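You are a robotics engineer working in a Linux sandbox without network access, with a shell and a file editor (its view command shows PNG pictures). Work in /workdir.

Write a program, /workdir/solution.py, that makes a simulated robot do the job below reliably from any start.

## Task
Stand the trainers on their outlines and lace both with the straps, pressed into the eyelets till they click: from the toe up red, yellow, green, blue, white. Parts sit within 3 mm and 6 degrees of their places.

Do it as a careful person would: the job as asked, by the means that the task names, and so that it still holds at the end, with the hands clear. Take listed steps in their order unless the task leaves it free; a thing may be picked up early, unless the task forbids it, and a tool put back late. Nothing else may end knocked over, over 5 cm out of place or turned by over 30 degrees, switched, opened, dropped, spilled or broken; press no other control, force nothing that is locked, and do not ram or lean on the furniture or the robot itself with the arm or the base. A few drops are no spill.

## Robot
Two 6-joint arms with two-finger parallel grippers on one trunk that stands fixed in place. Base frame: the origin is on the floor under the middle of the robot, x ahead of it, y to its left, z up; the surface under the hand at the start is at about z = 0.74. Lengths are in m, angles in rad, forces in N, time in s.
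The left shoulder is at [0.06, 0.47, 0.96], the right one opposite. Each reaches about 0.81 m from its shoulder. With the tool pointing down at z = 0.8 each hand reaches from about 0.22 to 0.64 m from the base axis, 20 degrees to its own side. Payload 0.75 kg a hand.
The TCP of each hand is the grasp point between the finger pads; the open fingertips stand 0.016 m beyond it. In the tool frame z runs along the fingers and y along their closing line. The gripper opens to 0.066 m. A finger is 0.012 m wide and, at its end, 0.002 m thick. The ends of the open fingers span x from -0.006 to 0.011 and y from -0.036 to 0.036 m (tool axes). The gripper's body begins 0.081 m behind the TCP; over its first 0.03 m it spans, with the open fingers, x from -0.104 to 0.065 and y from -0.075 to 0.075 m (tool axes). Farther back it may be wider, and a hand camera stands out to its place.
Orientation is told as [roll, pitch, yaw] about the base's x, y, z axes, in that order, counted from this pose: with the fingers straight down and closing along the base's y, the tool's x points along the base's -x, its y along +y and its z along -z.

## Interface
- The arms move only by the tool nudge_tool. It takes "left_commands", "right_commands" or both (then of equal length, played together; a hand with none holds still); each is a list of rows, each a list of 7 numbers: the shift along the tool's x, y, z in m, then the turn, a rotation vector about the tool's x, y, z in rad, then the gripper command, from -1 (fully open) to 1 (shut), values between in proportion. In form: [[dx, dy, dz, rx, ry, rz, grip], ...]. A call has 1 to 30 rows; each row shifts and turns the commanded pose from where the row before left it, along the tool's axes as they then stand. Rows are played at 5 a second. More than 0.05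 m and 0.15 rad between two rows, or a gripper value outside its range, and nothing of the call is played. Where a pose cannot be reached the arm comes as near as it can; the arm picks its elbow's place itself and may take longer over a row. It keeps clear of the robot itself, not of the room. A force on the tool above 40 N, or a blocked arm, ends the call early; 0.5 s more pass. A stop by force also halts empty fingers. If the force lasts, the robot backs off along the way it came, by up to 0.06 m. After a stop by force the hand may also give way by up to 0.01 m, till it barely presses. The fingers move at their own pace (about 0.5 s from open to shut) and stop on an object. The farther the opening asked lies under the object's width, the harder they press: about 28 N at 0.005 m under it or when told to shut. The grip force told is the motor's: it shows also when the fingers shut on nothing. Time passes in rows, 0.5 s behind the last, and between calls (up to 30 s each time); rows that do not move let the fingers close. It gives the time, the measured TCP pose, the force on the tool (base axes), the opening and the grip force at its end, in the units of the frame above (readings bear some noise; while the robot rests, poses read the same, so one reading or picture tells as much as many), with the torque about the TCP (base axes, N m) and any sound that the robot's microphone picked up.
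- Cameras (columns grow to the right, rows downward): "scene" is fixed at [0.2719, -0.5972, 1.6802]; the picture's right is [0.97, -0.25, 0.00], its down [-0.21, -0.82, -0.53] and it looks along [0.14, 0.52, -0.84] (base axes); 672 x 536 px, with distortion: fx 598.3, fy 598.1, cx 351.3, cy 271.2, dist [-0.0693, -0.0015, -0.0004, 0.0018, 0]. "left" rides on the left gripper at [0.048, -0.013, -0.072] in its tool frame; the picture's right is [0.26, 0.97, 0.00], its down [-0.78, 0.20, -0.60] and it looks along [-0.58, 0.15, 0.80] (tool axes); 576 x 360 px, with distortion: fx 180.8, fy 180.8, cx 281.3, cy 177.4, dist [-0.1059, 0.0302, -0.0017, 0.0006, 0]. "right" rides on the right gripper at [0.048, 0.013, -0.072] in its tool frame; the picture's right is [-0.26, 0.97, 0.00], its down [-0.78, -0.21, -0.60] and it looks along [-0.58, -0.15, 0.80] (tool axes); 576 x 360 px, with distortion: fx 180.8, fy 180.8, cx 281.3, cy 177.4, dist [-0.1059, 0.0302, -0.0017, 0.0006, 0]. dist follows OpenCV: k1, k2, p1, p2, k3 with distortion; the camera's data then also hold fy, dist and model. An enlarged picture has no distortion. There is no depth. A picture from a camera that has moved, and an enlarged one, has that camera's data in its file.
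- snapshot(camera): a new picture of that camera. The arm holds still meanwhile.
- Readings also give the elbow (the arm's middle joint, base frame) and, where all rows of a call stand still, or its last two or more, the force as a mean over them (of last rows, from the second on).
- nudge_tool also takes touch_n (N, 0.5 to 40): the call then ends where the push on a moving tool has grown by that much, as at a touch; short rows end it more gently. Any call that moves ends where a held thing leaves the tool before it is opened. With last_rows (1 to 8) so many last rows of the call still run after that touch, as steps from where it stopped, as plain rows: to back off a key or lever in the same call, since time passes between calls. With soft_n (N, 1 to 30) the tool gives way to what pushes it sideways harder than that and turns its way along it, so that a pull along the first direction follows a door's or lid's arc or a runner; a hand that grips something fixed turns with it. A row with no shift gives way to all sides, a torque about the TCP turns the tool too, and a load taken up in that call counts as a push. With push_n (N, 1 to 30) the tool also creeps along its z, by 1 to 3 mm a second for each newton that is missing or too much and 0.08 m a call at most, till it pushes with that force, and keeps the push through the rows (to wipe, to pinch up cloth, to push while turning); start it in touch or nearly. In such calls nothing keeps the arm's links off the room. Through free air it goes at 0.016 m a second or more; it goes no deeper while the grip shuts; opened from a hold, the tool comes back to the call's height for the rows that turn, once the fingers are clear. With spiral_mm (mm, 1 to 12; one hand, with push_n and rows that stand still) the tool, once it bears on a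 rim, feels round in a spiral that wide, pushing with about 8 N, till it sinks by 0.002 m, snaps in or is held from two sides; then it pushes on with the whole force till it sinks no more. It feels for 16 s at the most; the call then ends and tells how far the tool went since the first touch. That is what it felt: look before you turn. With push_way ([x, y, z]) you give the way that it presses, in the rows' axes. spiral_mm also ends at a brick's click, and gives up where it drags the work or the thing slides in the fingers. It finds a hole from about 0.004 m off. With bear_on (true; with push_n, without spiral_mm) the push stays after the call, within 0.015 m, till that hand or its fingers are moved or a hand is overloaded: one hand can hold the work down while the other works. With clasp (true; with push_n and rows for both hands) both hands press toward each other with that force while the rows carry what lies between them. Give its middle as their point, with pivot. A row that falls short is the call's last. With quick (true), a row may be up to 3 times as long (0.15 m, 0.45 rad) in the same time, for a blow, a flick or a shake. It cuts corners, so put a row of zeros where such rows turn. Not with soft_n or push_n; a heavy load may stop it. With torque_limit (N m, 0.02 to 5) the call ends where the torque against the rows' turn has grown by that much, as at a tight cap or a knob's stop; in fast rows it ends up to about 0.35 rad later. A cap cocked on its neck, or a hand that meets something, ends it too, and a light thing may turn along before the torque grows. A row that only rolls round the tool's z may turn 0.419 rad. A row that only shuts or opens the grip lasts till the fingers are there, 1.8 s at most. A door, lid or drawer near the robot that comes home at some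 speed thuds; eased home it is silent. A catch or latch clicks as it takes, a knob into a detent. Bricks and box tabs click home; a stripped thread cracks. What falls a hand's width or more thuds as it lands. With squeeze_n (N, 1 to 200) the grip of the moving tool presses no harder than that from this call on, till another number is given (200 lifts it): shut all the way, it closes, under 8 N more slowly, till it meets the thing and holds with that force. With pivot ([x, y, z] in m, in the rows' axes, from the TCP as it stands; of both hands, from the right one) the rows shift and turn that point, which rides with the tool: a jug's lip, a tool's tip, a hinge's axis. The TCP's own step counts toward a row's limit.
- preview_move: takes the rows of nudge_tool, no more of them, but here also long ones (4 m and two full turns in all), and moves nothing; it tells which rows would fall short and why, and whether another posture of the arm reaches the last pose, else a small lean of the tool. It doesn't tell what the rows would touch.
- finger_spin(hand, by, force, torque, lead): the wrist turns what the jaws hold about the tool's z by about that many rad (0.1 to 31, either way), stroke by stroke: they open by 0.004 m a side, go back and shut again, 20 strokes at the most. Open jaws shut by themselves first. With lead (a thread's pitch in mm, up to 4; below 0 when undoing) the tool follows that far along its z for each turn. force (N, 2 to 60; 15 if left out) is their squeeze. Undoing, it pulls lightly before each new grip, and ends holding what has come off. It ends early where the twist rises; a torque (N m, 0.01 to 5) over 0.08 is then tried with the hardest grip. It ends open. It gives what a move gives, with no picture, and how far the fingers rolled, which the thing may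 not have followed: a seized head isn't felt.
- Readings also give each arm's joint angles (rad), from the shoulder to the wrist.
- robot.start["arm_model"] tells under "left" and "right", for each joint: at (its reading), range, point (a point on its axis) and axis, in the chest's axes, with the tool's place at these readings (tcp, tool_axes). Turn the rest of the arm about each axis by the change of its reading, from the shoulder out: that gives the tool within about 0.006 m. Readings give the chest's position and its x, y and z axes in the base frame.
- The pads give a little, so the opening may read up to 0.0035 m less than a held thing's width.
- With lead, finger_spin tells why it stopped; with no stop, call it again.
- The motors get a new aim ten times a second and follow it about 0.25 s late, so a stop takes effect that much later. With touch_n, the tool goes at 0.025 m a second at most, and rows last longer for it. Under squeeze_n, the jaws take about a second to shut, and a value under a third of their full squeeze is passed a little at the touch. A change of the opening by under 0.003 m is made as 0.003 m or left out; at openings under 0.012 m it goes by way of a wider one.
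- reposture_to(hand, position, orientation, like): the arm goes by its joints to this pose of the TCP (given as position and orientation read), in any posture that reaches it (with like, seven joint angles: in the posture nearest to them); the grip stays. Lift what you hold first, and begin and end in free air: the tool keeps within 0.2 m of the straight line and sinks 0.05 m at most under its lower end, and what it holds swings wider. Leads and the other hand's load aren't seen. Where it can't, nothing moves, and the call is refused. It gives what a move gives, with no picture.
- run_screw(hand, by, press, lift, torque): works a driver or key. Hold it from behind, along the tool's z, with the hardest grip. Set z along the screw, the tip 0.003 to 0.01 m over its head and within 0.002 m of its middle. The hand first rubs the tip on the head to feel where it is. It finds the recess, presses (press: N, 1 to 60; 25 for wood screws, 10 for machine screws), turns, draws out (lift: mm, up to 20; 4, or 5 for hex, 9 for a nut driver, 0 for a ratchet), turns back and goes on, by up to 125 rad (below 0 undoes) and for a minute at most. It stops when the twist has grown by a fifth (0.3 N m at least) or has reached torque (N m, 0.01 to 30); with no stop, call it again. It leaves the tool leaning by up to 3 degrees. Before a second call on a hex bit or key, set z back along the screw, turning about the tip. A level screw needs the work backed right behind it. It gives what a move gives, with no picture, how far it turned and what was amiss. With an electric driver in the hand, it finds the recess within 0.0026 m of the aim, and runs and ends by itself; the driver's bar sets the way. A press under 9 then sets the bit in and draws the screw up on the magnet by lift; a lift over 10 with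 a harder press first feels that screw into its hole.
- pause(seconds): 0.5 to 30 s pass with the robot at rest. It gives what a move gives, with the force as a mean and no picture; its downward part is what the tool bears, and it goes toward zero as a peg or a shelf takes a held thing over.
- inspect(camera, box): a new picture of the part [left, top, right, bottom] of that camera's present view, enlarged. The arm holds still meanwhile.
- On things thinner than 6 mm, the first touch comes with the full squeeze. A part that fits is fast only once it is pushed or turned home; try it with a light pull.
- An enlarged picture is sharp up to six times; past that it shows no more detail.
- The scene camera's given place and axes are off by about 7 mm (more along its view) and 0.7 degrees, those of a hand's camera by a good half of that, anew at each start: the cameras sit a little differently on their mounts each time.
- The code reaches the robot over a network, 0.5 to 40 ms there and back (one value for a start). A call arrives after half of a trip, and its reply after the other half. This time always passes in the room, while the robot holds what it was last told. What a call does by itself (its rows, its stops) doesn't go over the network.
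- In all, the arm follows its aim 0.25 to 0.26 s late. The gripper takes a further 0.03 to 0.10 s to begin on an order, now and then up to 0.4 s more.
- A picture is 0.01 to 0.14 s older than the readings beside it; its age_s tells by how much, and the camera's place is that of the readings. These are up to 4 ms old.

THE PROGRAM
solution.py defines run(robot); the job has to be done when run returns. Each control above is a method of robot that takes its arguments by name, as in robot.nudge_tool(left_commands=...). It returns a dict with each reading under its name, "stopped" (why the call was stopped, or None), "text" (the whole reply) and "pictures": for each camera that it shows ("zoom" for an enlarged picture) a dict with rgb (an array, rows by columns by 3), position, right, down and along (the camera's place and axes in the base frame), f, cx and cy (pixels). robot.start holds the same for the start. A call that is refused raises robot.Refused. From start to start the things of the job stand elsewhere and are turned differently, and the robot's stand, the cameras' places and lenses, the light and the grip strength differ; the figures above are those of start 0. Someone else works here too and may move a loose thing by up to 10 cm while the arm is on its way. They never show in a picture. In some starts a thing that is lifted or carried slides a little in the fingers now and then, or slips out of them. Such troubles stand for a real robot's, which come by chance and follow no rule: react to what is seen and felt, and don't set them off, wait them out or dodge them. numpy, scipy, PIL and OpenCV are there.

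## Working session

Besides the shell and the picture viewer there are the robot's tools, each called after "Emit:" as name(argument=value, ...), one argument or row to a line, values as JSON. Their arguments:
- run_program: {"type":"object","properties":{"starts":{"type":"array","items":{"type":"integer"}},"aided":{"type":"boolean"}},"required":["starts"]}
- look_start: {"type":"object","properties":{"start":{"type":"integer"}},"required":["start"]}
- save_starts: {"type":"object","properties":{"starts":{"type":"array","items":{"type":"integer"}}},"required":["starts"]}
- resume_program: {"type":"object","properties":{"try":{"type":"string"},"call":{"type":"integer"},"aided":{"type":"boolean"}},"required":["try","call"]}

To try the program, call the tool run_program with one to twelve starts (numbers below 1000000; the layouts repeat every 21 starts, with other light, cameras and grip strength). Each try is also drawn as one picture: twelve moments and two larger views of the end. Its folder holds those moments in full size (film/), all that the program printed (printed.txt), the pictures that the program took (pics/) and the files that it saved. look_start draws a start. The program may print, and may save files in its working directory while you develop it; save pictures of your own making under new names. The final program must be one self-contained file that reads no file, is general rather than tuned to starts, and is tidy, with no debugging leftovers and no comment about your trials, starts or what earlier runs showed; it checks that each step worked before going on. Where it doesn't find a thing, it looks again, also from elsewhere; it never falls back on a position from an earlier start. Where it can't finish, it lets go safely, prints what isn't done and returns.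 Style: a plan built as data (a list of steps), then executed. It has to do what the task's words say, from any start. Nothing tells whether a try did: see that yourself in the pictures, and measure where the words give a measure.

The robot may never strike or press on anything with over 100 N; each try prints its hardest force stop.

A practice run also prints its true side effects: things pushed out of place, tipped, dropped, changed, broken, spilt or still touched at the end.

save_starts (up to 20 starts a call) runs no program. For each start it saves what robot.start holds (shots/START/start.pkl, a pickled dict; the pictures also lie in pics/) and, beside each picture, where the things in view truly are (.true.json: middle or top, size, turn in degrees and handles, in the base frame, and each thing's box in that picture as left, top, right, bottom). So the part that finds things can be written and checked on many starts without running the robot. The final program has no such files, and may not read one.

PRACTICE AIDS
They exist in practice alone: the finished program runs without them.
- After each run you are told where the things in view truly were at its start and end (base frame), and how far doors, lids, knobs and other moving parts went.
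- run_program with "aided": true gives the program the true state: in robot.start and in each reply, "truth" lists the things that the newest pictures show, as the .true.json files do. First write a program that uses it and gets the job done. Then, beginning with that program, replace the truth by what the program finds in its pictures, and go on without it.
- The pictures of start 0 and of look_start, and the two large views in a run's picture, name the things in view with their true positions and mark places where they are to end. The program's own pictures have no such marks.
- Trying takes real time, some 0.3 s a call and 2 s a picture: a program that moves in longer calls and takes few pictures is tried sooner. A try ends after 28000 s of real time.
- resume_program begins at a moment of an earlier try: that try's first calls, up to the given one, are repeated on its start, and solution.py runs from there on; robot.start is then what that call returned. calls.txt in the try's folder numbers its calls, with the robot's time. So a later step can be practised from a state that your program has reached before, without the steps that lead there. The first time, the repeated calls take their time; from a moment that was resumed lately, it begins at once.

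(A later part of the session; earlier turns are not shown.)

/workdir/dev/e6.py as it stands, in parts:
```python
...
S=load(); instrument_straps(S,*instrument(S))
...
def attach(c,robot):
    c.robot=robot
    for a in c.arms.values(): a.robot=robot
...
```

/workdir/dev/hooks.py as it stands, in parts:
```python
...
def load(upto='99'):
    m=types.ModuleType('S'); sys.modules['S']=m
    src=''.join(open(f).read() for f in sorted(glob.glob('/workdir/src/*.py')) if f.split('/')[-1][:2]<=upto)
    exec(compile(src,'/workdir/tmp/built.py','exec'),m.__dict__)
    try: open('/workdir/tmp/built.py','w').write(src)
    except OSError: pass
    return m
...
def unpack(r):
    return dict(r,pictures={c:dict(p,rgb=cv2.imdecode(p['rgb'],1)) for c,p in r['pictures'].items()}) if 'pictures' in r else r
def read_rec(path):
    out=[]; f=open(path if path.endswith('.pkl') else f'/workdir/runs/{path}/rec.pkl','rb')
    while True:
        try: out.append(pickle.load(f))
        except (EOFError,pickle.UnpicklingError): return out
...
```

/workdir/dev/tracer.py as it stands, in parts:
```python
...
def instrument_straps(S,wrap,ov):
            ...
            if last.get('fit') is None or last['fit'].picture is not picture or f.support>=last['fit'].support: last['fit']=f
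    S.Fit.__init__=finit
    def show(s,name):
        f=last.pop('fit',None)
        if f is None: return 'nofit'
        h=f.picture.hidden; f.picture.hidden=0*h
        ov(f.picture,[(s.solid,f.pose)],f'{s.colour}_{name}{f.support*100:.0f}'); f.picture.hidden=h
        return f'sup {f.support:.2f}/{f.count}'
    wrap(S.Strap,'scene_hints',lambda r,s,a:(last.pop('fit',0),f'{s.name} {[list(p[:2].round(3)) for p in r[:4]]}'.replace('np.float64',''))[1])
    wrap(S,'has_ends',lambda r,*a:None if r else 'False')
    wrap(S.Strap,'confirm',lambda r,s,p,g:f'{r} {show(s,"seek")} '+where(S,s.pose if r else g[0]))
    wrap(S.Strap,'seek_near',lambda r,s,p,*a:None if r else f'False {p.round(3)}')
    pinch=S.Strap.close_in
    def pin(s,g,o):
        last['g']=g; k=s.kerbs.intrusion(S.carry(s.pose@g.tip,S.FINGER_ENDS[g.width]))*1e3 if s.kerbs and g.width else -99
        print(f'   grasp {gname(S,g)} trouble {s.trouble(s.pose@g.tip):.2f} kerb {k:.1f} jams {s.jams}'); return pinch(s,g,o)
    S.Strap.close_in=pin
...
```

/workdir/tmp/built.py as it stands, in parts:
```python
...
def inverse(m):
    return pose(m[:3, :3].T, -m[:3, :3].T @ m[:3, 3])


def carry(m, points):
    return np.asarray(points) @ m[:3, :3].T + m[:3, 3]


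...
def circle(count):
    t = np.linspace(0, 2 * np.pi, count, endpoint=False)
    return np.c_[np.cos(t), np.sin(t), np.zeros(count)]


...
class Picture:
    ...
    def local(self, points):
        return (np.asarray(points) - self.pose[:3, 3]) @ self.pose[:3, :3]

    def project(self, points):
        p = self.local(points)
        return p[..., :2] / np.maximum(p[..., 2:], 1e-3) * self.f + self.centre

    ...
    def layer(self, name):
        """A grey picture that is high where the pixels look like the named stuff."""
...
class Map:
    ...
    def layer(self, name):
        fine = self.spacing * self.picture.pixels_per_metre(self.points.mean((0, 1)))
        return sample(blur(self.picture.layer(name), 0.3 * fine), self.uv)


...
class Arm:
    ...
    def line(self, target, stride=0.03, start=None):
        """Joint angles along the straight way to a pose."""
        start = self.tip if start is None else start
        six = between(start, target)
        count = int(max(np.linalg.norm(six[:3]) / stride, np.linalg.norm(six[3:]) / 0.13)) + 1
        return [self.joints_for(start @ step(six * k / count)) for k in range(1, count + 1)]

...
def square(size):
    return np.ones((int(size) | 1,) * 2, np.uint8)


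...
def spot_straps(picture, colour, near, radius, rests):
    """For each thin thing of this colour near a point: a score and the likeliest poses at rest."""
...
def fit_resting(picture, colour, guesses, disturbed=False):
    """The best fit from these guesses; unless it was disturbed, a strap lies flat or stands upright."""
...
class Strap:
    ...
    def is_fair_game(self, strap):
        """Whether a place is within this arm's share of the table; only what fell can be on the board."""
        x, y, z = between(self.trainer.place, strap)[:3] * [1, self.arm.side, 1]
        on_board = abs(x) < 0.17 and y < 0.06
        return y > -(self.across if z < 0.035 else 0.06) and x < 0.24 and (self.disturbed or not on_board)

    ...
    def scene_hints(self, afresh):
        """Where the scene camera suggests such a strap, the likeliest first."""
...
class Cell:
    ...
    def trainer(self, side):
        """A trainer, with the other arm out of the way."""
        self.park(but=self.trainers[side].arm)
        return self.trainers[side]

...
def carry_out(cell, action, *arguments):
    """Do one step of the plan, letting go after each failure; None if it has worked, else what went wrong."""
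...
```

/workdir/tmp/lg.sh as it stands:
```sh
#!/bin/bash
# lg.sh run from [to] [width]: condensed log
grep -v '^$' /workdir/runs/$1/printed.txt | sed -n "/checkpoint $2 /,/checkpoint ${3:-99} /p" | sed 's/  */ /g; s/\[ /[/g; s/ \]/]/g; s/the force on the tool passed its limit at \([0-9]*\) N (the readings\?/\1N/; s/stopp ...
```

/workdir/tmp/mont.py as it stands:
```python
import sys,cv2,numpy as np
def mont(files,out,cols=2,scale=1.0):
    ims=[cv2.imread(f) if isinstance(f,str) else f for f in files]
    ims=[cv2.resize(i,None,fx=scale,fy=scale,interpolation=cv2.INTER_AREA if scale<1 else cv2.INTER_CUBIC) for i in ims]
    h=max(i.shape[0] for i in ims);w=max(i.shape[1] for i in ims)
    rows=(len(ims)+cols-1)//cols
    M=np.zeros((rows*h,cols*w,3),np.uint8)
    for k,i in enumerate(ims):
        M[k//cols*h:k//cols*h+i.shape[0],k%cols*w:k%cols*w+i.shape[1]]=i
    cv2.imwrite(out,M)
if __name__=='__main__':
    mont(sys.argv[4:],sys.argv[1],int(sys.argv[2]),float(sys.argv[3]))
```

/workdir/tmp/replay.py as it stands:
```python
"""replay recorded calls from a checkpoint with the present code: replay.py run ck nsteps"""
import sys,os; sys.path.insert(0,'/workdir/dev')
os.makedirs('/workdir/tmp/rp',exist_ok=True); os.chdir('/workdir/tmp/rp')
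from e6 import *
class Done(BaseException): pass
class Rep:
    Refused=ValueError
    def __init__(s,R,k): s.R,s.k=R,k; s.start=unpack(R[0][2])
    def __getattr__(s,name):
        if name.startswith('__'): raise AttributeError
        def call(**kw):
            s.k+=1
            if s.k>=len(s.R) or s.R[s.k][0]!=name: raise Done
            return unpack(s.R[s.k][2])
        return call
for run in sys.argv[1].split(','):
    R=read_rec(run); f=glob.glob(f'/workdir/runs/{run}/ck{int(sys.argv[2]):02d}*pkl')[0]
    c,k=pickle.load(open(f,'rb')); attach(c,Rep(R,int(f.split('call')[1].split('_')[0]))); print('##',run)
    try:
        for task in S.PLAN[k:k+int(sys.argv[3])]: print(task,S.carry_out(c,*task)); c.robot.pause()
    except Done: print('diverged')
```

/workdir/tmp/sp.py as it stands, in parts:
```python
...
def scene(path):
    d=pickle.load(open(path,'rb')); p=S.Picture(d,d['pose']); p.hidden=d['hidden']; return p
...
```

```bash
cd /workdir; tmp/lg.sh 072_start97 7 99 130 | grep -av 'track True\|ease' | sed -n 24,70p; tmp/lg.sh 072_start97 7 99 130 | grep -av 'track True\|ease' | tail -12; python3 - <<'E'
import sys; sys.path.insert(0,'/workdir/dev')
from hooks import *
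R=read_rec('072_start97')
for i in list(range(163,168))+[176]:
    print(i,R[i][0],[l[:330] for l in R[i][2]['text'].split('\n') if not l.startswith(('left_','right_','t:','chest','right joints'))])
E
```

```text
216s put_aside True [0.287 -0.243 0.744] yaw-121 up[-0.86 0.51 0.]
216s is_free False [0.254 -0.224 0.78] yaw-31 up[0.51 -0.29 -0.81]
216s is_free False [0.254 -0.224 0.78] yaw149 up[0.51 -0.29 -0.81]
216s is_free False [0.268 -0.232 0.786] yaw-31 up[0.18 -0.1 -0.98]
 grasp S-ends slant78 lean0 flip-1 askew0 trouble 0.00 kerb -99.0 jams 0
222s pinch True w15.0
224s check_hold True w14.7 sup 0.98/58 [0. 0.6 -0.3] [-0.1 0. 0.1]
224s lift True w14.7
226s check_hold True w14.7 sup 1.00/59 [0. 0.5 -0.4] [0. 0. 0.1]
232s put_aside True [0.286 -0.241 0.744] yaw-120 up[-0.86 0.5 0.]
232s is_free False [0.253 -0.222 0.78] yaw-31 up[0.51 -0.29 -0.81]
232s is_free False [0.253 -0.222 0.78] yaw149 up[0.51 -0.29 -0.81]
232s is_free False [0.267 -0.23 0.786] yaw-30 up[0.18 -0.1 -0.98]
 grasp S-ends slant78 lean0 flip-1 askew0 trouble 0.00 kerb -99.0 jams 0
239s pinch True w14.7
241s check_hold True w14.7 sup 1.00/59 [0.1 0.6 -0.4] [-0.1 -0.5 -0.4]
241s lift True w14.7
243s check_hold True w14.7 sup 1.00/59 [0.1 0.6 -0.5] [0.1 -0.5 -0.4]
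249s put_aside True [0.288 -0.241 0.744] yaw-120 up[-0.87 0.5 -0.01]
249s is_free False [0.254 -0.222 0.779] yaw-30 up[0.51 -0.29 -0.81]
249s is_free False [0.254 -0.222 0.779] yaw150 up[0.51 -0.29 -0.81]
249s is_free False [0.268 -0.23 0.785] yaw-30 up[0.19 -0.1 -0.98]
 grasp S-ends slant78 lean0 flip-1 askew0 trouble 0.00 kerb -99.0 jams 0
256s pinch True w14.7
258s check_hold True w14.7 sup 1.00/59 [-0. 0.6 -0.4] [-0.2 0.1 0.]
258s lift True w14.7
260s check_hold True w14.7 sup 0.98/59 [-0.1 0.6 -0.5] [-0.2 0. 0.1]
265s put_aside True [0.289 -0.242 0.744] yaw-120 up[-0.86 0.51 0.]
265s is_free False [0.256 -0.223 0.78] yaw-31 up[0.51 -0.29 -0.81]
265s is_free False [0.256 -0.223 0.78] yaw149 up[0.51 -0.29 -0.81]
265s is_free False [0.27 -0.231 0.785] yaw-30 up[0.18 -0.1 -0.98]
 grasp S-ends slant78 lean0 flip-1 askew0 trouble 0.00 kerb -99.0 jams 0
272s pinch True w14.7
274s check_hold True w14.7 sup 1.00/59 [-0. 0.6 -0.4] [-0.5 0. 0.1]
274s lift True w14.7
277s check_hold True w14.7 sup 1.00/59 [-0. 0.6 -0.4] [-0.3 0. 0.2]
282s put_aside True [0.288 -0.241 0.744] yaw-120 up[-0.87 0.5 -0.]
282s is_free False [0.255 -0.222 0.78] yaw-30 up[0.51 -0.29 -0.81]
282s is_free False [0.255 -0.222 0.78] yaw150 up[0.51 -0.29 -0.81]
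282s is_free False [0.269 -0.23 0.785] yaw-30 up[0.18 -0.1 -0.98]
 grasp S-ends slant78 lean0 flip-1 askew0 trouble 0.00 kerb -99.0 jams 0
289s pinch True w14.7
291s check_hold True w14.7 sup 0.98/57 [0. 0.5 -0.8] [-0.3 -0.1 0.1]
291s lift True w14.7
293s check_hold True w14.7 sup 1.00/59 [-0. 0.4 -0.9] [-0.1 -0.1 0.1]
298s put_aside True [0.288 -0.242 0.744] yaw-120 up[-0.87 0.5 -0.]
298s is_free False [0.254 -0.223 0.78] yaw-30 up[0.51 -0.29 -0.81]
712s pinch True w14.7
713s check_hold True w14.7 sup 0.98/58 [-0. 0.6 -0.4] [-0.2 -0.1 0.1]
713s lift True w14.7
716s check_hold True w14.7 sup 1.00/59 [-0. 0.6 -0.5] [-0. -0.1 0.1]
722s put_aside True [0.287 -0.242 0.744] yaw-120 up[-0.87 0.5 -0.]
722s is_free False [0.254 -0.223 0.78] yaw-30 up[0.52 -0.29 -0.81]
722s is_free False [0.254 -0.223 0.78] yaw150 up[0.52 -0.29 -0.81]
722s is_free False [0.267 -0.231 0.785] yaw-30 up[0.19 -0.1 -0.98]
 grasp S-ends slant78 lean0 flip-1 askew0 trouble 0.00 kerb -99.0 jams 0
730s note right stop r1 40N F [-2.3 -2.3 -0.5]
STEP FAILED: too long ('lace', 'left', 'red')
RSS MB 348 cpu 142.456403
163 inspect ['4.60 times; it has an f, cx and cy of its own']
164 inspect ['4.58 times; it has an f, cx and cy of its own']
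165 preview_move ["right hand would fall short: row 10, 11 (row 10: the arm would meet the robot's body; short by 0.022 m and 0.0 rad; no clear posture reaches the last pose from here; it does with the tool turned by [-0.314, 0.279, -0.314] rad about the base axes)"]
166 preview_move ["right hand would fall short: row 10 (row 10: the arm would meet the robot's body; short by 0.03 m and 0.0 rad; another posture of the arm reaches the last pose)"]
167 preview_move ['every row is in reach']
176 nudge_tool ["right hand out of reach, approached as far as the arm can: row 2 (row 2: the arm would meet the robot's body; short by 0.004 m and 0.0 rad)"]
```

```bash
cd /workdir; tmp/lg.sh 072_start40 16 99 200 | sed -n 42,56p; ls runs/072_start40/ | grep -a '_78[1-7]s'; ls runs/072_start40/*scene*.jpg; python3 - <<'E'
import sys; sys.path.insert(0,'/workdir/dev')
from hooks import *
R=read_rec('072_start40'); ims=[]
for i,(n,k,r) in enumerate(R):
    if n=='inspect' and k['camera']=='left' and 780<r['t']<785: ims.append(unpack(r)['pictures']['zoom']['rgb'][...,::-1]); print(i,r['t'],k)
mont(ims[:4],'tmp/m.jpg',2,1)
E
```

```text
784s confirm False sup 0.25/15 [0.536 0.405 0.744] yaw-24 up[-0.41 -0.91 0.]
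784s confirm False sup 0.11/18 [0.509 0.383 0.744] yaw-40 up[-0.64 -0.77 0.]
784s confirm False sup 0.15/25 [0.503 0.426 0.744] yaw104 up[0.97 0.24 0.]
784s confirm False sup 0.33/21 [0.522 0.43 0.744] yaw-104 up[-0.97 0.24 0.]
784s confirm False sup 0.31/20 [0.51 0.495 0.754] yaw98 up[0. 0. 1.]
784s confirm False sup 0.31/11 [0.589 0.476 0.744] yaw24 up[0.41 -0.91 0.]
784s confirm False sup 0.35/19 [0.54 0.547 0.744] yaw48 up[0.74 -0.67 0.]
784s seek_near False [0.489 0.378 0.741]
788s confirm False sup 0.13/5 [0.619 0.292 0.754] yaw23 up[0. 0. 1.]
788s confirm False sup 0.38/23 [0.535 0.356 0.754] yaw7 up[0. 0. 1.]
788s confirm False sup 0.39/18 [0.583 0.261 0.754] yaw23 up[0. 0. 1.]
788s seek_near False [0.491 0.218 0.741]
791s confirm False sup 0.39/23 [0.38 0.503 0.754] yaw90 up[0. 0. 1.]
791s confirm False sup 0.11/6 [0.397 0.334 0.744] yaw176 up[0.07 1. 0.]
791s confirm False sup 0.19/27 [0.396 0.442 0.744] yaw-104 up[-0.97 0.24 0.]
o374_781s_white_seek34.jpg
o375_781s_white_seek36.jpg
o376_781s_white_seek16.jpg
o377_781s_white_seek35.jpg
o378_784s_white_seek25.jpg
o379_784s_white_seek11.jpg
o380_784s_white_seek15.jpg
o381_784s_white_seek33.jpg
o382_784s_white_seek31.jpg
o383_784s_white_seek31.jpg
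o384_784s_white_seek35.jpg
runs/072_start40/o001_scene.jpg
runs/072_start40/o052_scene.jpg
runs/072_start40/o260_scene.jpg
runs/072_start40/o347_scene.jpg
runs/072_start40/o406_scene.jpg
runs/072_start40/o462_scene.jpg
runs/072_start40/o518_scene.jpg
runs/072_start40/o578_scene.jpg
runs/072_start40/o637_scene.jpg
runs/072_start40/o686_scene.jpgTraceback (most recent call last):
  File "<stdin>", line 5, in <module>
KeyError: 't'
```

View /workdir/tmp/m.jpg

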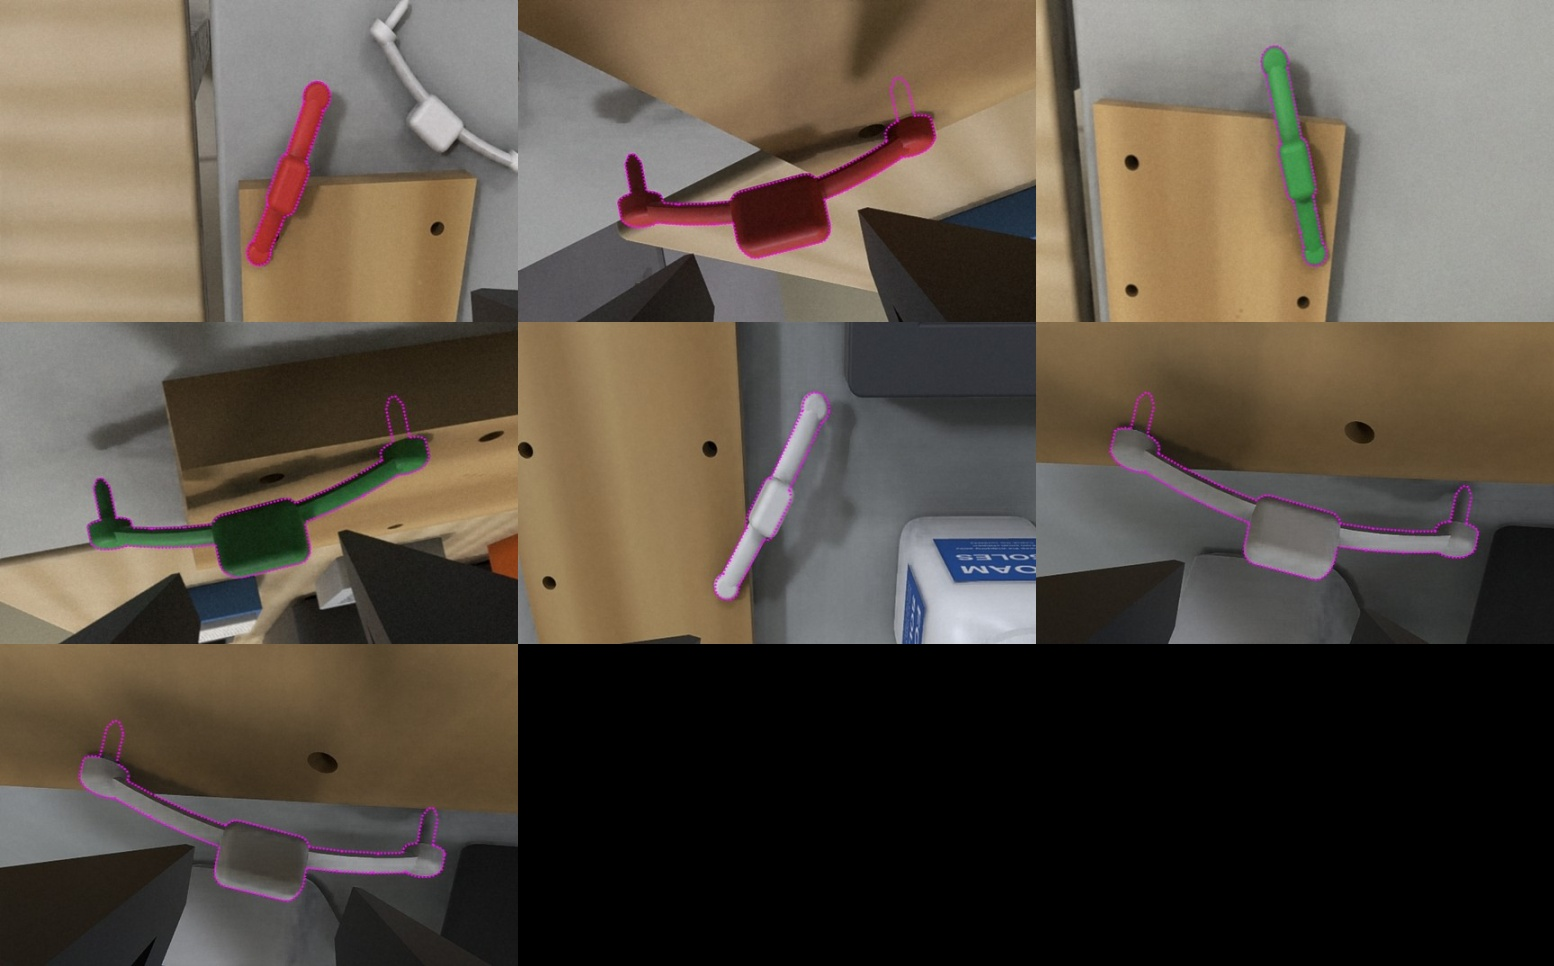

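```bash
cd /workdir; python3 - <<'E'
import sys; sys.path.insert(0,'/workdir/dev')
from hooks import *
R=read_rec('072_start40'); ims=[]; t=0
for i,(n,k,r) in enumerate(R):
    t=r.get('t',t)
    if n=='inspect' and k['camera']=='left' and 779<t<789: ims.append(unpack(r)['pictures']['zoom']['rgb'][...,::-1]); print(i,t,k)
sc=cv2.imread('runs/072_start40/o347_scene.jpg')[50:410,350:926]
mont(ims[:5]+[sc],'tmp/m.jpg',2,1)
E
```

```text
677 780.9 {'camera': 'left', 'box': [218, 51, 331, 121]}
678 780.9 {'camera': 'left', 'box': [123, 0, 427, 190]}
679 780.9 {'camera': 'left', 'box': [220, 88, 329, 156]}
682 783.9 {'camera': 'left', 'box': [215, 45, 329, 117]}
683 783.9 {'camera': 'left', 'box': [124, 0, 421, 186]}
686 788.0 {'camera': 'left', 'box': [215, 54, 328, 125]}
687 788.0 {'camera': 'left', 'box': [119, 0, 427, 193]}
```

View /workdir/tmp/m.jpg

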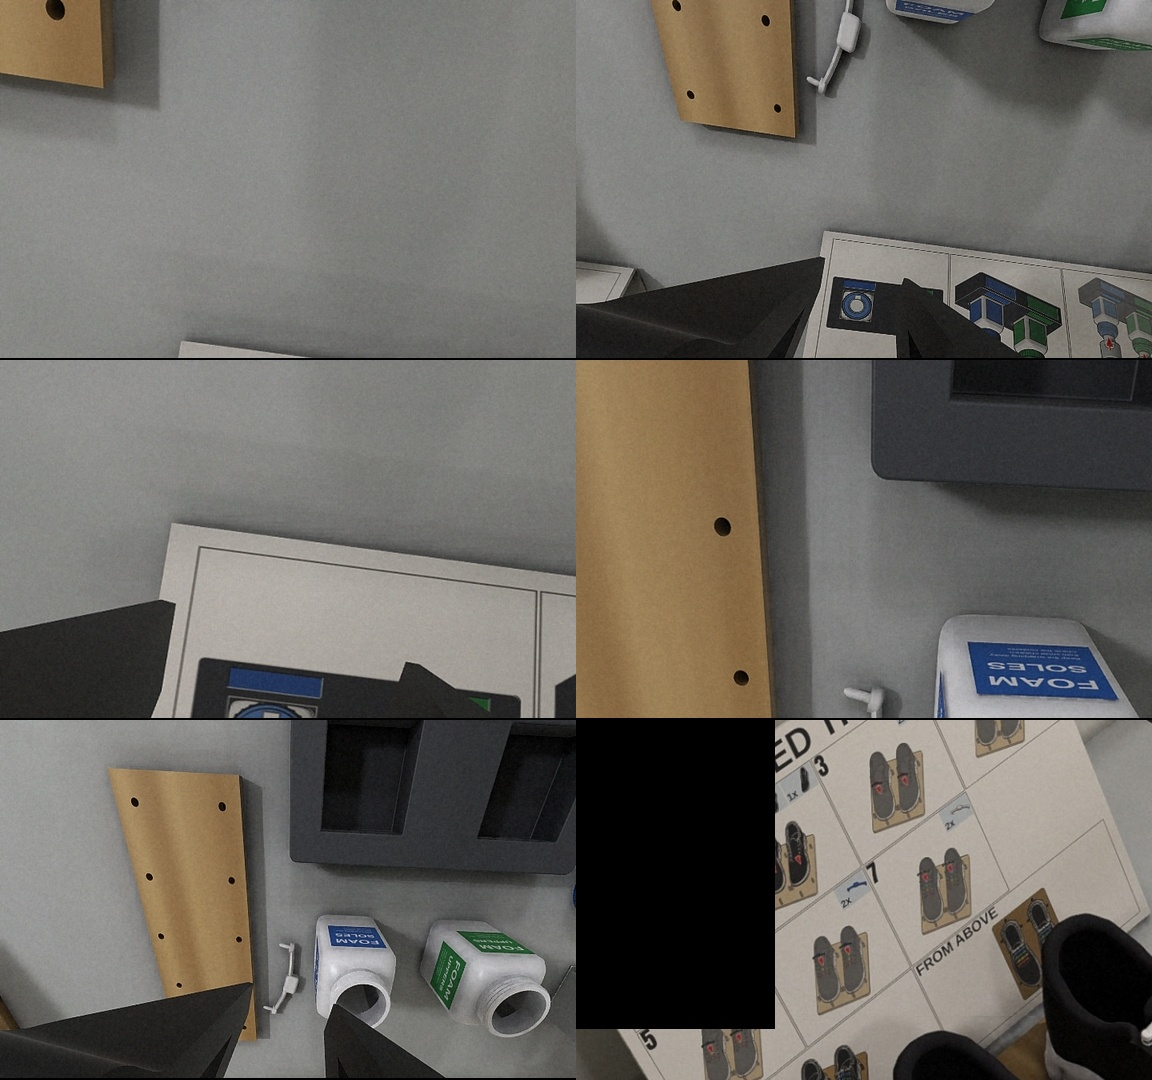

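```bash
cd /workdir; cat > tmp/spot1.py <<'E'
"""dump the spot_straps calls of a replayed step: run ck maxcalls out"""
import sys; args=sys.argv[1:]
exec(open('/workdir/tmp/replay.py').read().split('for run in')[0])
import io,contextlib
out=[];old=S.spot_straps
def sp(picture,colour,near,radius,rests):
    r=old(picture,colour,near,radius,rests); out.append((picture,colour,near,radius,rests,r))
    if len(out)>=int(args[2]): raise Done
    return r
S.spot_straps=sp
run=args[0]; R=read_rec(run); f=glob.glob(f'/workdir/runs/{run}/ck{int(args[1]):02d}*pkl')[0]
c,k=pickle.load(open(f,'rb')); attach(c,Rep(R,int(f.split('call')[1].split('_')[0])))
with contextlib.redirect_stdout(io.StringIO()):
    try: S.carry_out(c,*S.PLAN[k])
    except Done: pass
pickle.dump(out,open(args[3],'wb'))
for i,(p,col,near,rad,rests,r) in enumerate(out):
    print(i,near.round(2),rad,len(r),[(round(float(s),2),*map(float,g[0][:2,3].round(3))) for s,g in r if np.hypot(*(g[0][:2,3]-[float(args[4]),float(args[5])]))<0.035], [round(float(s),2) for s,g in r[:6]])
E
python3 tmp/spot1.py 072_start40 16 20 /workdir/tmp/spots40.pkl 0.558 0.36
```

```text
0 [0.52 0.23 0.74] 0.45 89 [(0.51, 0.546, 0.383)] [0.84, 0.78, 0.74, 0.71, 0.69, 0.69]
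1 [0.08 0.28 0.76] 0.09 0 [] []
2 [0.08 0.28 0.76] 0.18000000000000002 2 [] [0.43, 0.42]
3 [0.52 0.23 0.74] 0.45 91 [(0.48, 0.547, 0.382)] [0.95, 0.83, 0.79, 0.73, 0.73, 0.72]
4 [0.69 0.45 0.75] 0.09 8 [] [0.64, 0.57, 0.56, 0.49, 0.47, 0.47]
5 [0.69 0.45 0.75] 0.18000000000000002 16 [] [0.9, 0.84, 0.61, 0.58, 0.57, 0.55]
6 [0.55 0.54 0.75] 0.09 3 [] [0.67, 0.47, 0.41]
7 [0.55 0.54 0.75] 0.18000000000000002 17 [(0.74, 0.56, 0.387)] [0.74, 0.7, 0.67, 0.63, 0.53, 0.51]
8 [0.53 0.65 0.76] 0.09 6 [] [0.66, 0.47, 0.46, 0.41, 0.33, 0.32]
9 [0.53 0.65 0.76] 0.18000000000000002 19 [] [0.62, 0.61, 0.6, 0.55, 0.54, 0.53]
10 [0.68 0.23 0.74] 0.09 0 [] []
11 [0.68 0.23 0.74] 0.18000000000000002 7 [] [0.73, 0.57, 0.52, 0.47, 0.42, 0.41]
12 [0.64 0.4  0.74] 0.09 0 [] []
13 [0.64 0.4  0.74] 0.18000000000000002 12 [(0.51, 0.565, 0.375)] [0.84, 0.72, 0.58, 0.57, 0.56, 0.54]
14 [0.49 0.38 0.74] 0.09 3 [] [0.48, 0.42, 0.36]
15 [0.49 0.38 0.74] 0.18000000000000002 11 [(0.41, 0.539, 0.369)] [0.67, 0.62, 0.62, 0.57, 0.53, 0.42]
16 [0.49 0.22 0.74] 0.09 0 [] []
17 [0.49 0.22 0.74] 0.18000000000000002 8 [(0.53, 0.535, 0.356)] [0.54, 0.53, 0.51, 0.51, 0.4, 0.36]
18 [0.32 0.38 0.74] 0.09 0 [] []
19 [0.32 0.38 0.74] 0.18000000000000002 4 [] [0.6, 0.59, 0.39, 0.34]
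```

```bash
cd /workdir; cat > tmp/spot2.py <<'E'
import sys; sys.path.insert(0,'/workdir/dev')
from hooks import *
S=load(); out=pickle.load(open(sys.argv[1],'rb')); ims=[]
for i in map(int,sys.argv[2].split(',')):
    p,col,near,rad,rests,r=out[i]
    scale=p.f/max(p.local(near)[2],.05)
    ridges=cv2.morphologyEx(p.layer(col),cv2.MORPH_TOPHAT,S.square(.022*scale)); ridges*=p.hidden==0
    im=p.rgb[...,::-1].copy(); im[p.hidden>0]//=2
    rim=cv2.cvtColor(np.uint8(np.clip(ridges/.3,0,1)*255),cv2.COLOR_GRAY2BGR)
    for s,g in S.spot_straps(p,col,near,rad,rests):
        u=p.project(S.carry(g[0],S.BLOCK)).astype(int)
        for m in (rim,): cv2.circle(m,tuple(u),2,(0,0,255),-1); cv2.putText(m,f'{s:.2f}',tuple(u+4),0,.35,(0,255,0))
    if im.shape[0]>400:
        u=p.project(np.array([.56,.367,.745])).astype(int); sl=np.s_[max(u[1]-180,0):u[1]+180,max(u[0]-288,0):u[0]+288]; im,rim=im[sl],rim[sl]
    ims+=[im,rim]; print(i,scale*1e-3)
mont(ims,'tmp/m.jpg',2,1.3)
E
python3 tmp/spot2.py tmp/spots40.pkl 3,7,15
```

```text
3 1.4986303563934409
7 1.3564596172406287
15 1.3642354999866384
```

View /workdir/tmp/m.jpg

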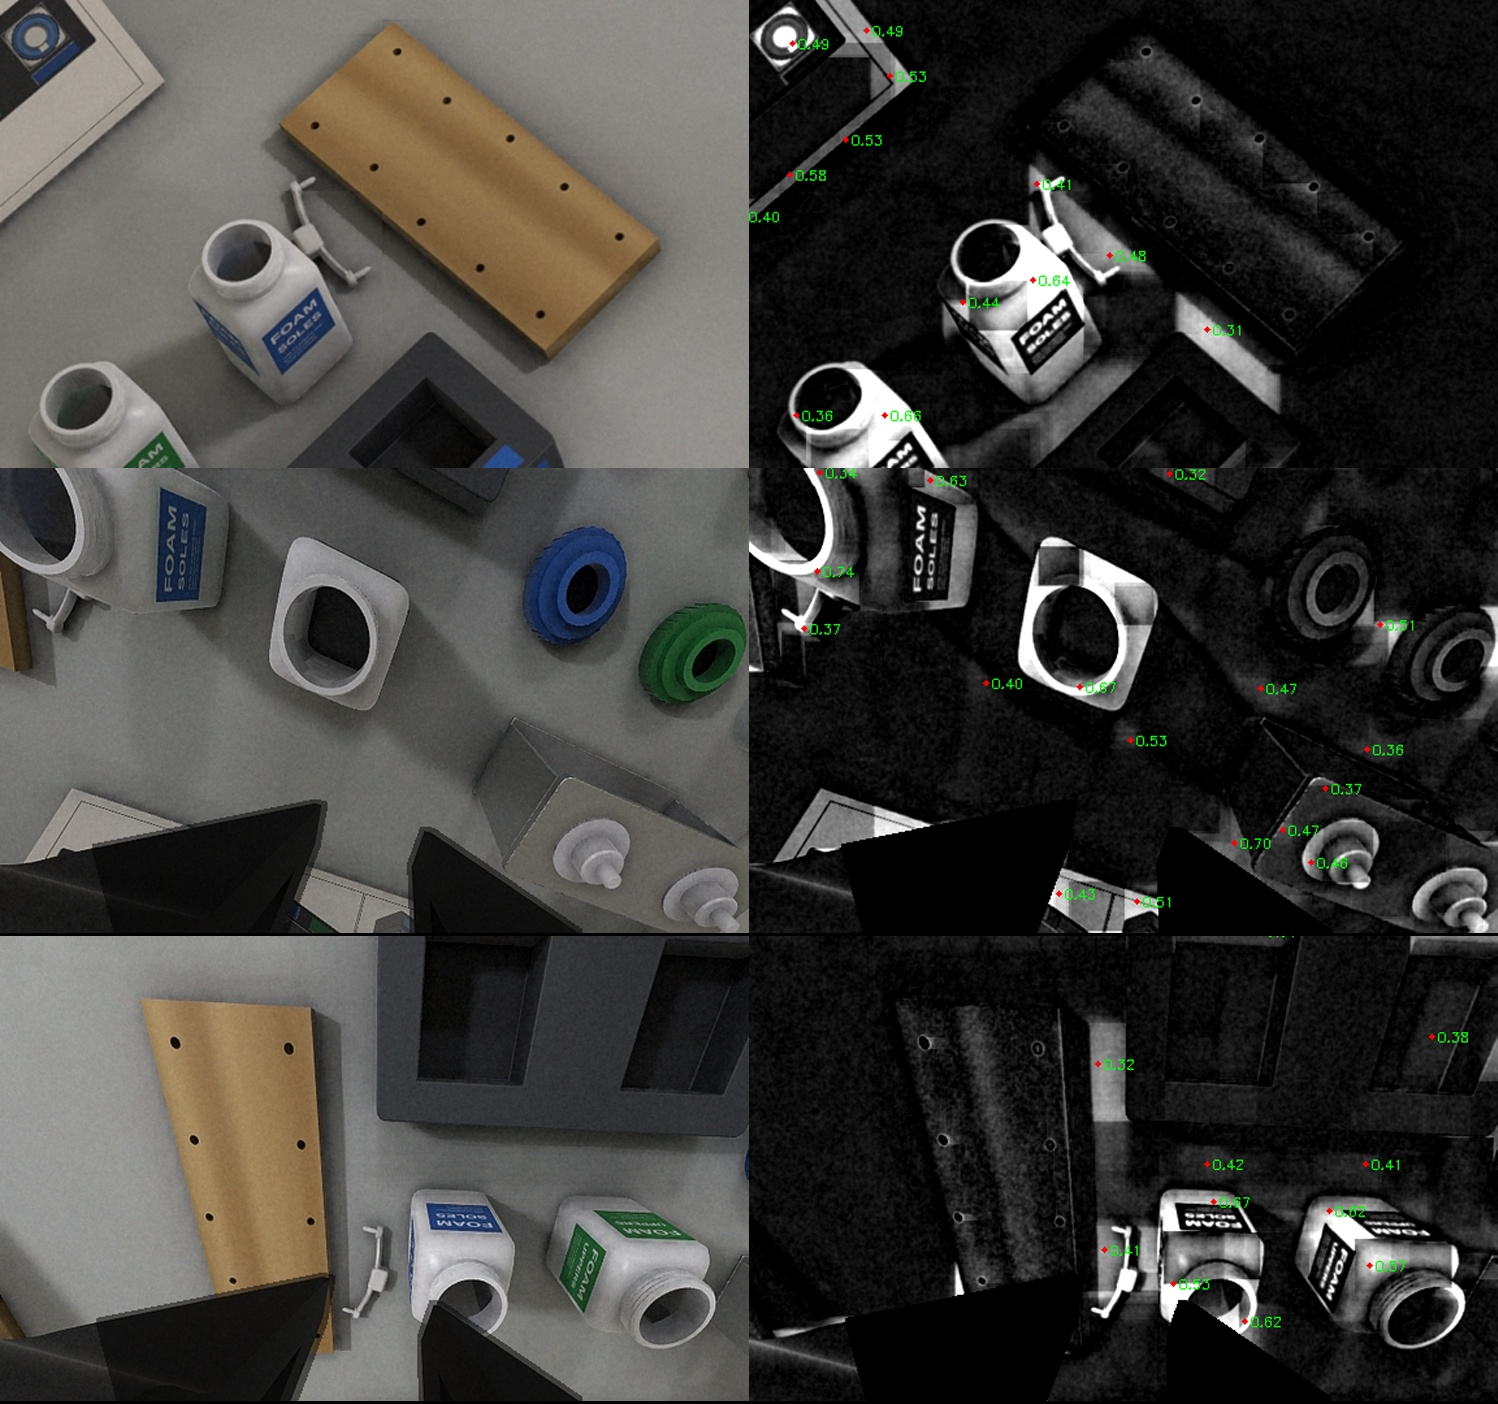

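```bash
cd /workdir; cat > tmp/bench.py <<'E'
"""rank of the true strap among the scene hints, from recorded checkpoints: bench.py colours"""
import sys,os,json,time; sys.path.insert(0,'/workdir/dev')
os.makedirs('/workdir/tmp/rp',exist_ok=True); os.chdir('/workdir/tmp/rp')
from hooks import *
S=load()
def truth(layout):
    out=[]
    for f in glob.glob(f'/workdir/shots/{layout}/pics/*.true.json'):
        d=json.load(open(f)); out+=d if isinstance(d,list) else d['things']
    return [(t['name'].split()[0],np.array(t['centre'])) for t in out if 'strap' in t['name']]
colours=sys.argv[1].split(','); tot=[]; t0=time.time()
for f in sorted(glob.glob('/workdir/runs/06[02]*/ck07*pkl')+glob.glob('/workdir/runs/072*/ck07*pkl')+glob.glob('/workdir/runs/08*/ck07*pkl')):
    c,k=pickle.load(open(f,'rb')); c.scene.layers={}; st=int(f.split('/')[3].split('start')[1]); T=truth(st%21); line=''
    for (side,col),s in c.straps.items():
        if col not in colours: continue
        true=[p for n,p in T if n==col and (p[1]>0)==(side=='right')]
        if not true: line+=' ?'; continue
        tp=np.array([.5597,(.0378 if side=='right' else -.0976)+(.05 if st%21==7 else 0)]); want=true[0][:2]+s.trainer.place[:2,3]-tp
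        h=s.scene_hints(False); d=[np.hypot(*(p[:2]-want)) for p in h]
        r=next((i for i,x in enumerate(d) if x<.03),9); tot.append(r); line+=f' {r}'
    if set(line.split())-{'0','?'}: print(f.split('/')[3],'L',st%21,line)
print(np.bincount(tot),f'{(time.time()-t0)/len(tot):.2f} s each')
E
python3 tmp/bench.py white; python3 tmp/bench.py red,yellow,green,blue
```

```text
060_start30 L 9  9 1
062_start43 L 1  9 0
062_start46 L 4  3 0
062_start55 L 13  1 0
062_start59 L 17  9 0
062_start96 L 12  9 0
072_start40 L 19  9 9
072_start64 L 1  9 0
072_start67 L 4  3 0
072_start97 L 13  0 2
[42  2  1  2  0  0  0  0  0  7] 1.97 s each
060_start27 L 6  0 0 9 0 0 0 0 0
060_start32 L 11  0 0 0 0 0 9 9 0
062_start43 L 1  0 0 0 0 0 0 9 0
062_start96 L 12  0 0 9 0 0 0 0 0
072_start97 L 13  0 0 0 9 0 0 0 0
[199   0   0   0   0   0   0   0   0   6] 0.60 s each
```

```bash
cd /workdir; cat > tmp/bench2.py <<'E'
exec(open('/workdir/tmp/bench.py').read().split('colours=')[0])
ims=[]
for a in sys.argv[1:]:
    run,side,col=a.split(':'); f=glob.glob(f'/workdir/runs/{run}/ck07*pkl')[0]; st=int(run.split('start')[1])
    c,k=pickle.load(open(f,'rb')); s=c.straps[side,col]
    true=[p for n,p in truth(st%21) if n==col and (p[1]>0)==(side=='right')][0]
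    tp=np.array([.5597,(.0378 if side=='right' else -.0976)]); w=np.r_[true[:2]+s.trainer.place_in_scene[:2,3]-tp,.745]
    u=c.scene.project(w).astype(int); im=cv2.copyMakeBorder(c.scene.rgb[...,::-1],200,200,200,200,0)[u[1]+70:u[1]+330,u[0]+40:u[0]+360].copy()
    cv2.putText(im,a,(3,14),0,.5,(0,255,255)); ims.append(im)
mont(ims,'/workdir/tmp/m.jpg',4,1)
E
python3 tmp/bench2.py 060_start30:left:white 060_start30:right:white 062_start43:left:white 062_start46:left:white 062_start55:left:white 062_start59:left:white 062_start96:left:white 072_start40:left:white 072_start64:left:white 072_start97:right:white 060_start27:left:green 060_start32:right:yellow 060_start32:right:green 062_start43:right:green 062_start96:left:green 072_start97:left:blue
```

```text
(no output)
```

View /workdir/tmp/m.jpg

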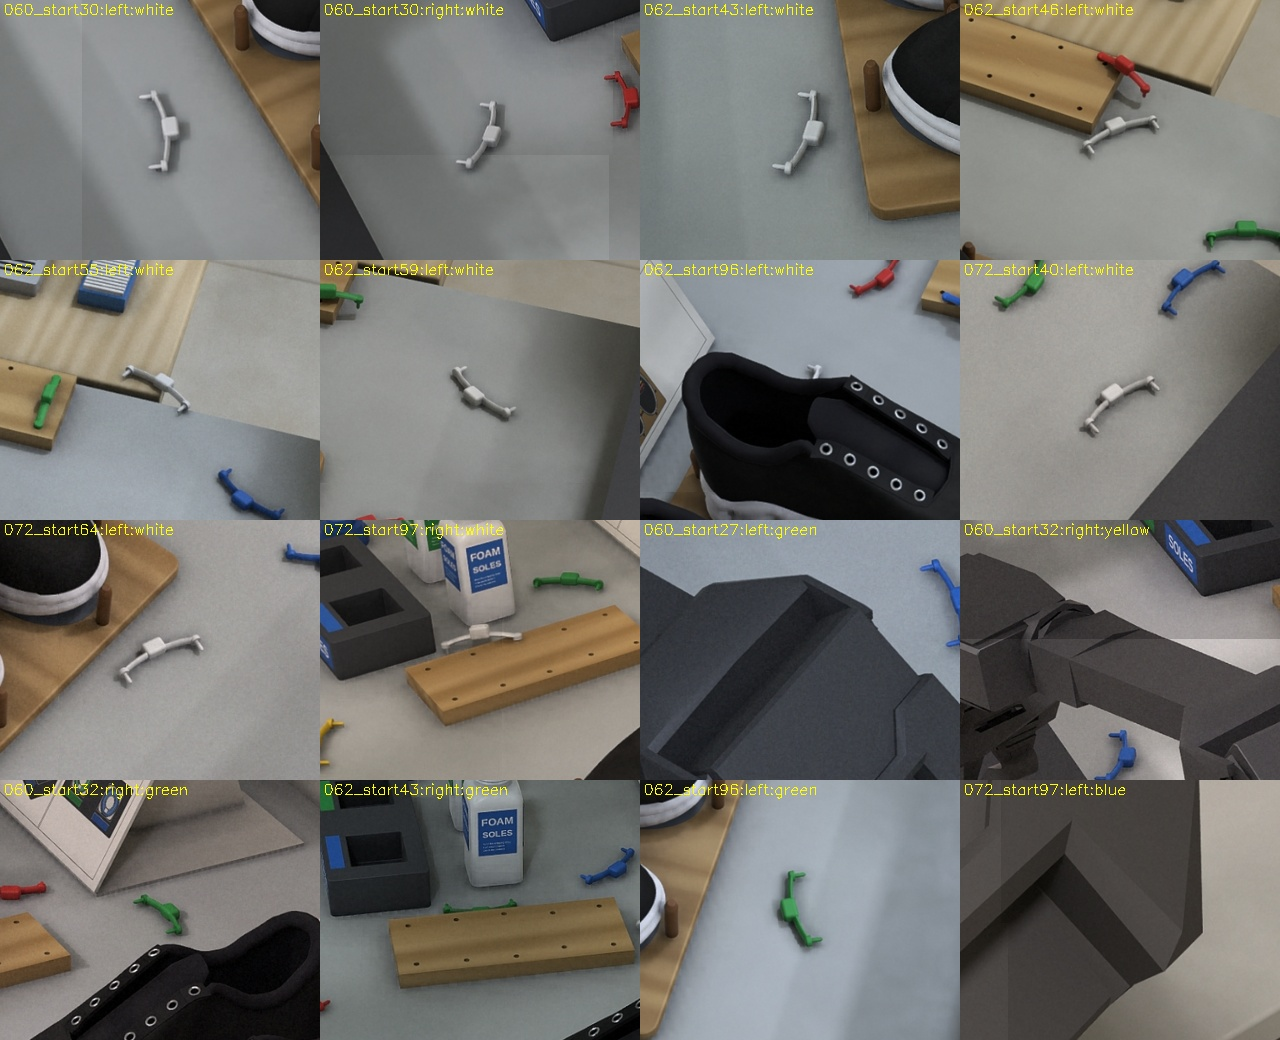

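```bash
cd /workdir; cat > tmp/bench3.py <<'E'
exec(open('/workdir/tmp/bench.py').read().split('colours=')[0])
for a in sys.argv[1:]:
    run,side,col=a.split(':'); f=glob.glob(f'/workdir/runs/{run}/ck07*pkl')[0]; st=int(run.split('start')[1])
    c,k=pickle.load(open(f,'rb')); s=c.straps[side,col]
    true=[p for n,p in truth(st%21) if n==col and (p[1]>0)==(side=='right')][0]
    tp=np.array([.5597,(.0378 if side=='right' else -.0976)]); w=np.r_[true[:2]+s.trainer.place_in_scene[:2,3]-tp,.745]
    r=S.spot_straps(c.scene,col,w,.45,S.RESTS)
    m=[(i,round(float(sc),2),g[0][:3,3].round(3),round(S.fit_resting(c.scene,col,g[:3]).support,2),bool(s.is_fair_game(S.inverse(s.trainer.to_scene)@g[0]))) for i,(sc,g) in enumerate(r) if np.hypot(*(g[0][:2,3]-w[:2]))<.035]
    print(a,w.round(3),m,'want',(true[:2]+s.trainer.place[:2,3]-tp).round(3),'hints',[p[:2].round(3) for p in s.scene_hints(False)[:2]])
E
python3 tmp/bench3.py 060_start30:left:white 062_start43:left:white 062_start46:left:white 062_start59:left:white 072_start40:left:white 072_start64:left:white 060_start32:right:green 062_start96:left:green | sed 's/np.float64//g; s/array//g'
```

```text
060_start30:left:white [ 0.341 -0.025  0.745] [(0, 0.95, ([ 0.337, -0.023,  0.744]), (0.83), False)] want [ 0.333 -0.028] hints [([ 0.409, -0.612]), ([ 0.493, -0.548])]
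062_start43:left:white [ 0.345 -0.09   0.745] [(11, 0.57, ([ 0.343, -0.09 ,  0.744]), (0.78), True)] want [ 0.354 -0.084] hints [([ 0.569, -0.455]), ([ 0.775, -0.222])]
062_start46:left:white [ 0.418 -0.338  0.745] [(6, 0.68, ([ 0.417, -0.331,  0.754]), (0.32), True)] want [ 0.409 -0.327] hints [([ 0.408, -0.437]), ([ 0.699, -0.385])]
062_start59:left:white [ 0.307 -0.284  0.745] [(12, 0.61, ([ 0.304, -0.285,  0.744]), (0.51), True)] want [ 0.291 -0.279] hints [([ 0.505, -0.436]), ([ 0.426, -0.439])]
072_start40:left:white [ 0.272 -0.214  0.745] [(12, 0.66, ([ 0.267, -0.191,  0.754]), (0.54), True)] want [ 0.26  -0.222] hints [([ 0.412, -0.567]), ([ 0.787, -0.455])]
072_start64:left:white [ 0.365 -0.114  0.745] [(20, 0.58, ([ 0.381, -0.083,  0.754]), (0.14), True), (46, 0.45, ([ 0.361, -0.108,  0.744]), (0.73), True)] want [ 0.355 -0.083] hints [([ 0.447, -0.431]), ([ 0.476, -0.591])]
060_start32:right:green [0.716 0.297 0.745] [(0, 0.91, ([0.705, 0.273, 0.754]), (0.98), True)] want [0.706 0.297] hints [([0.701, 0.266]), ([0.556, 0.547])]
062_start96:left:green [ 0.324 -0.021  0.745] [(1, 0.98, ([ 0.325, -0.025,  0.744]), (0.97), False)] want [ 0.323 -0.03 ] hints [([ 0.694, -0.491]), ([ 0.67 , -0.441])]
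```

```bash
cd /workdir; cat > tmp/bench4.py <<'E'
exec(open('/workdir/tmp/bench.py').read().split('colours=')[0])
ims=[]
for a in sys.argv[1:]:
    run,side,col=a.split(':'); f=glob.glob(f'/workdir/runs/{run}/ck07*pkl')[0]; st=int(run.split('start')[1])
    c,k=pickle.load(open(f,'rb')); s=c.straps[side,col]
    true=[p for n,p in truth(st%21) if n==col and (p[1]>0)==(side=='right')][0]
    tp=np.array([.5597,(.0378 if side=='right' else -.0976)]); w=np.r_[true[:2]+s.trainer.place_in_scene[:2,3]-tp,.745]
    u=c.scene.project(w).astype(int); sl=np.s_[u[1]-70:u[1]+70,u[0]-70:u[0]+70]; L=c.scene.layer(col); sc=1.45e3
    top=cv2.morphologyEx(L,cv2.MORPH_TOPHAT,S.square(.022*sc))
    med=cv2.medianBlur(np.uint8(np.clip(L,0,1)*255),31)/255
    g=np.hypot(*np.gradient(L))
    G=lambda x:cv2.cvtColor(np.uint8(np.clip(x[sl],0,1)*255),cv2.COLOR_GRAY2BGR)
    ims.append(np.vstack([c.scene.rgb[...,::-1][sl],G(top/.2),G(.5+(L-med)/.3),G(g/.04)]))
mont(ims,'/workdir/tmp/m.jpg',6,1.6)
E
python3 tmp/bench4.py 062_start43:left:white 062_start46:left:white 062_start59:left:white 072_start40:left:white 072_start64:left:white 072_start40:right:white
```

```text
(no output)
```

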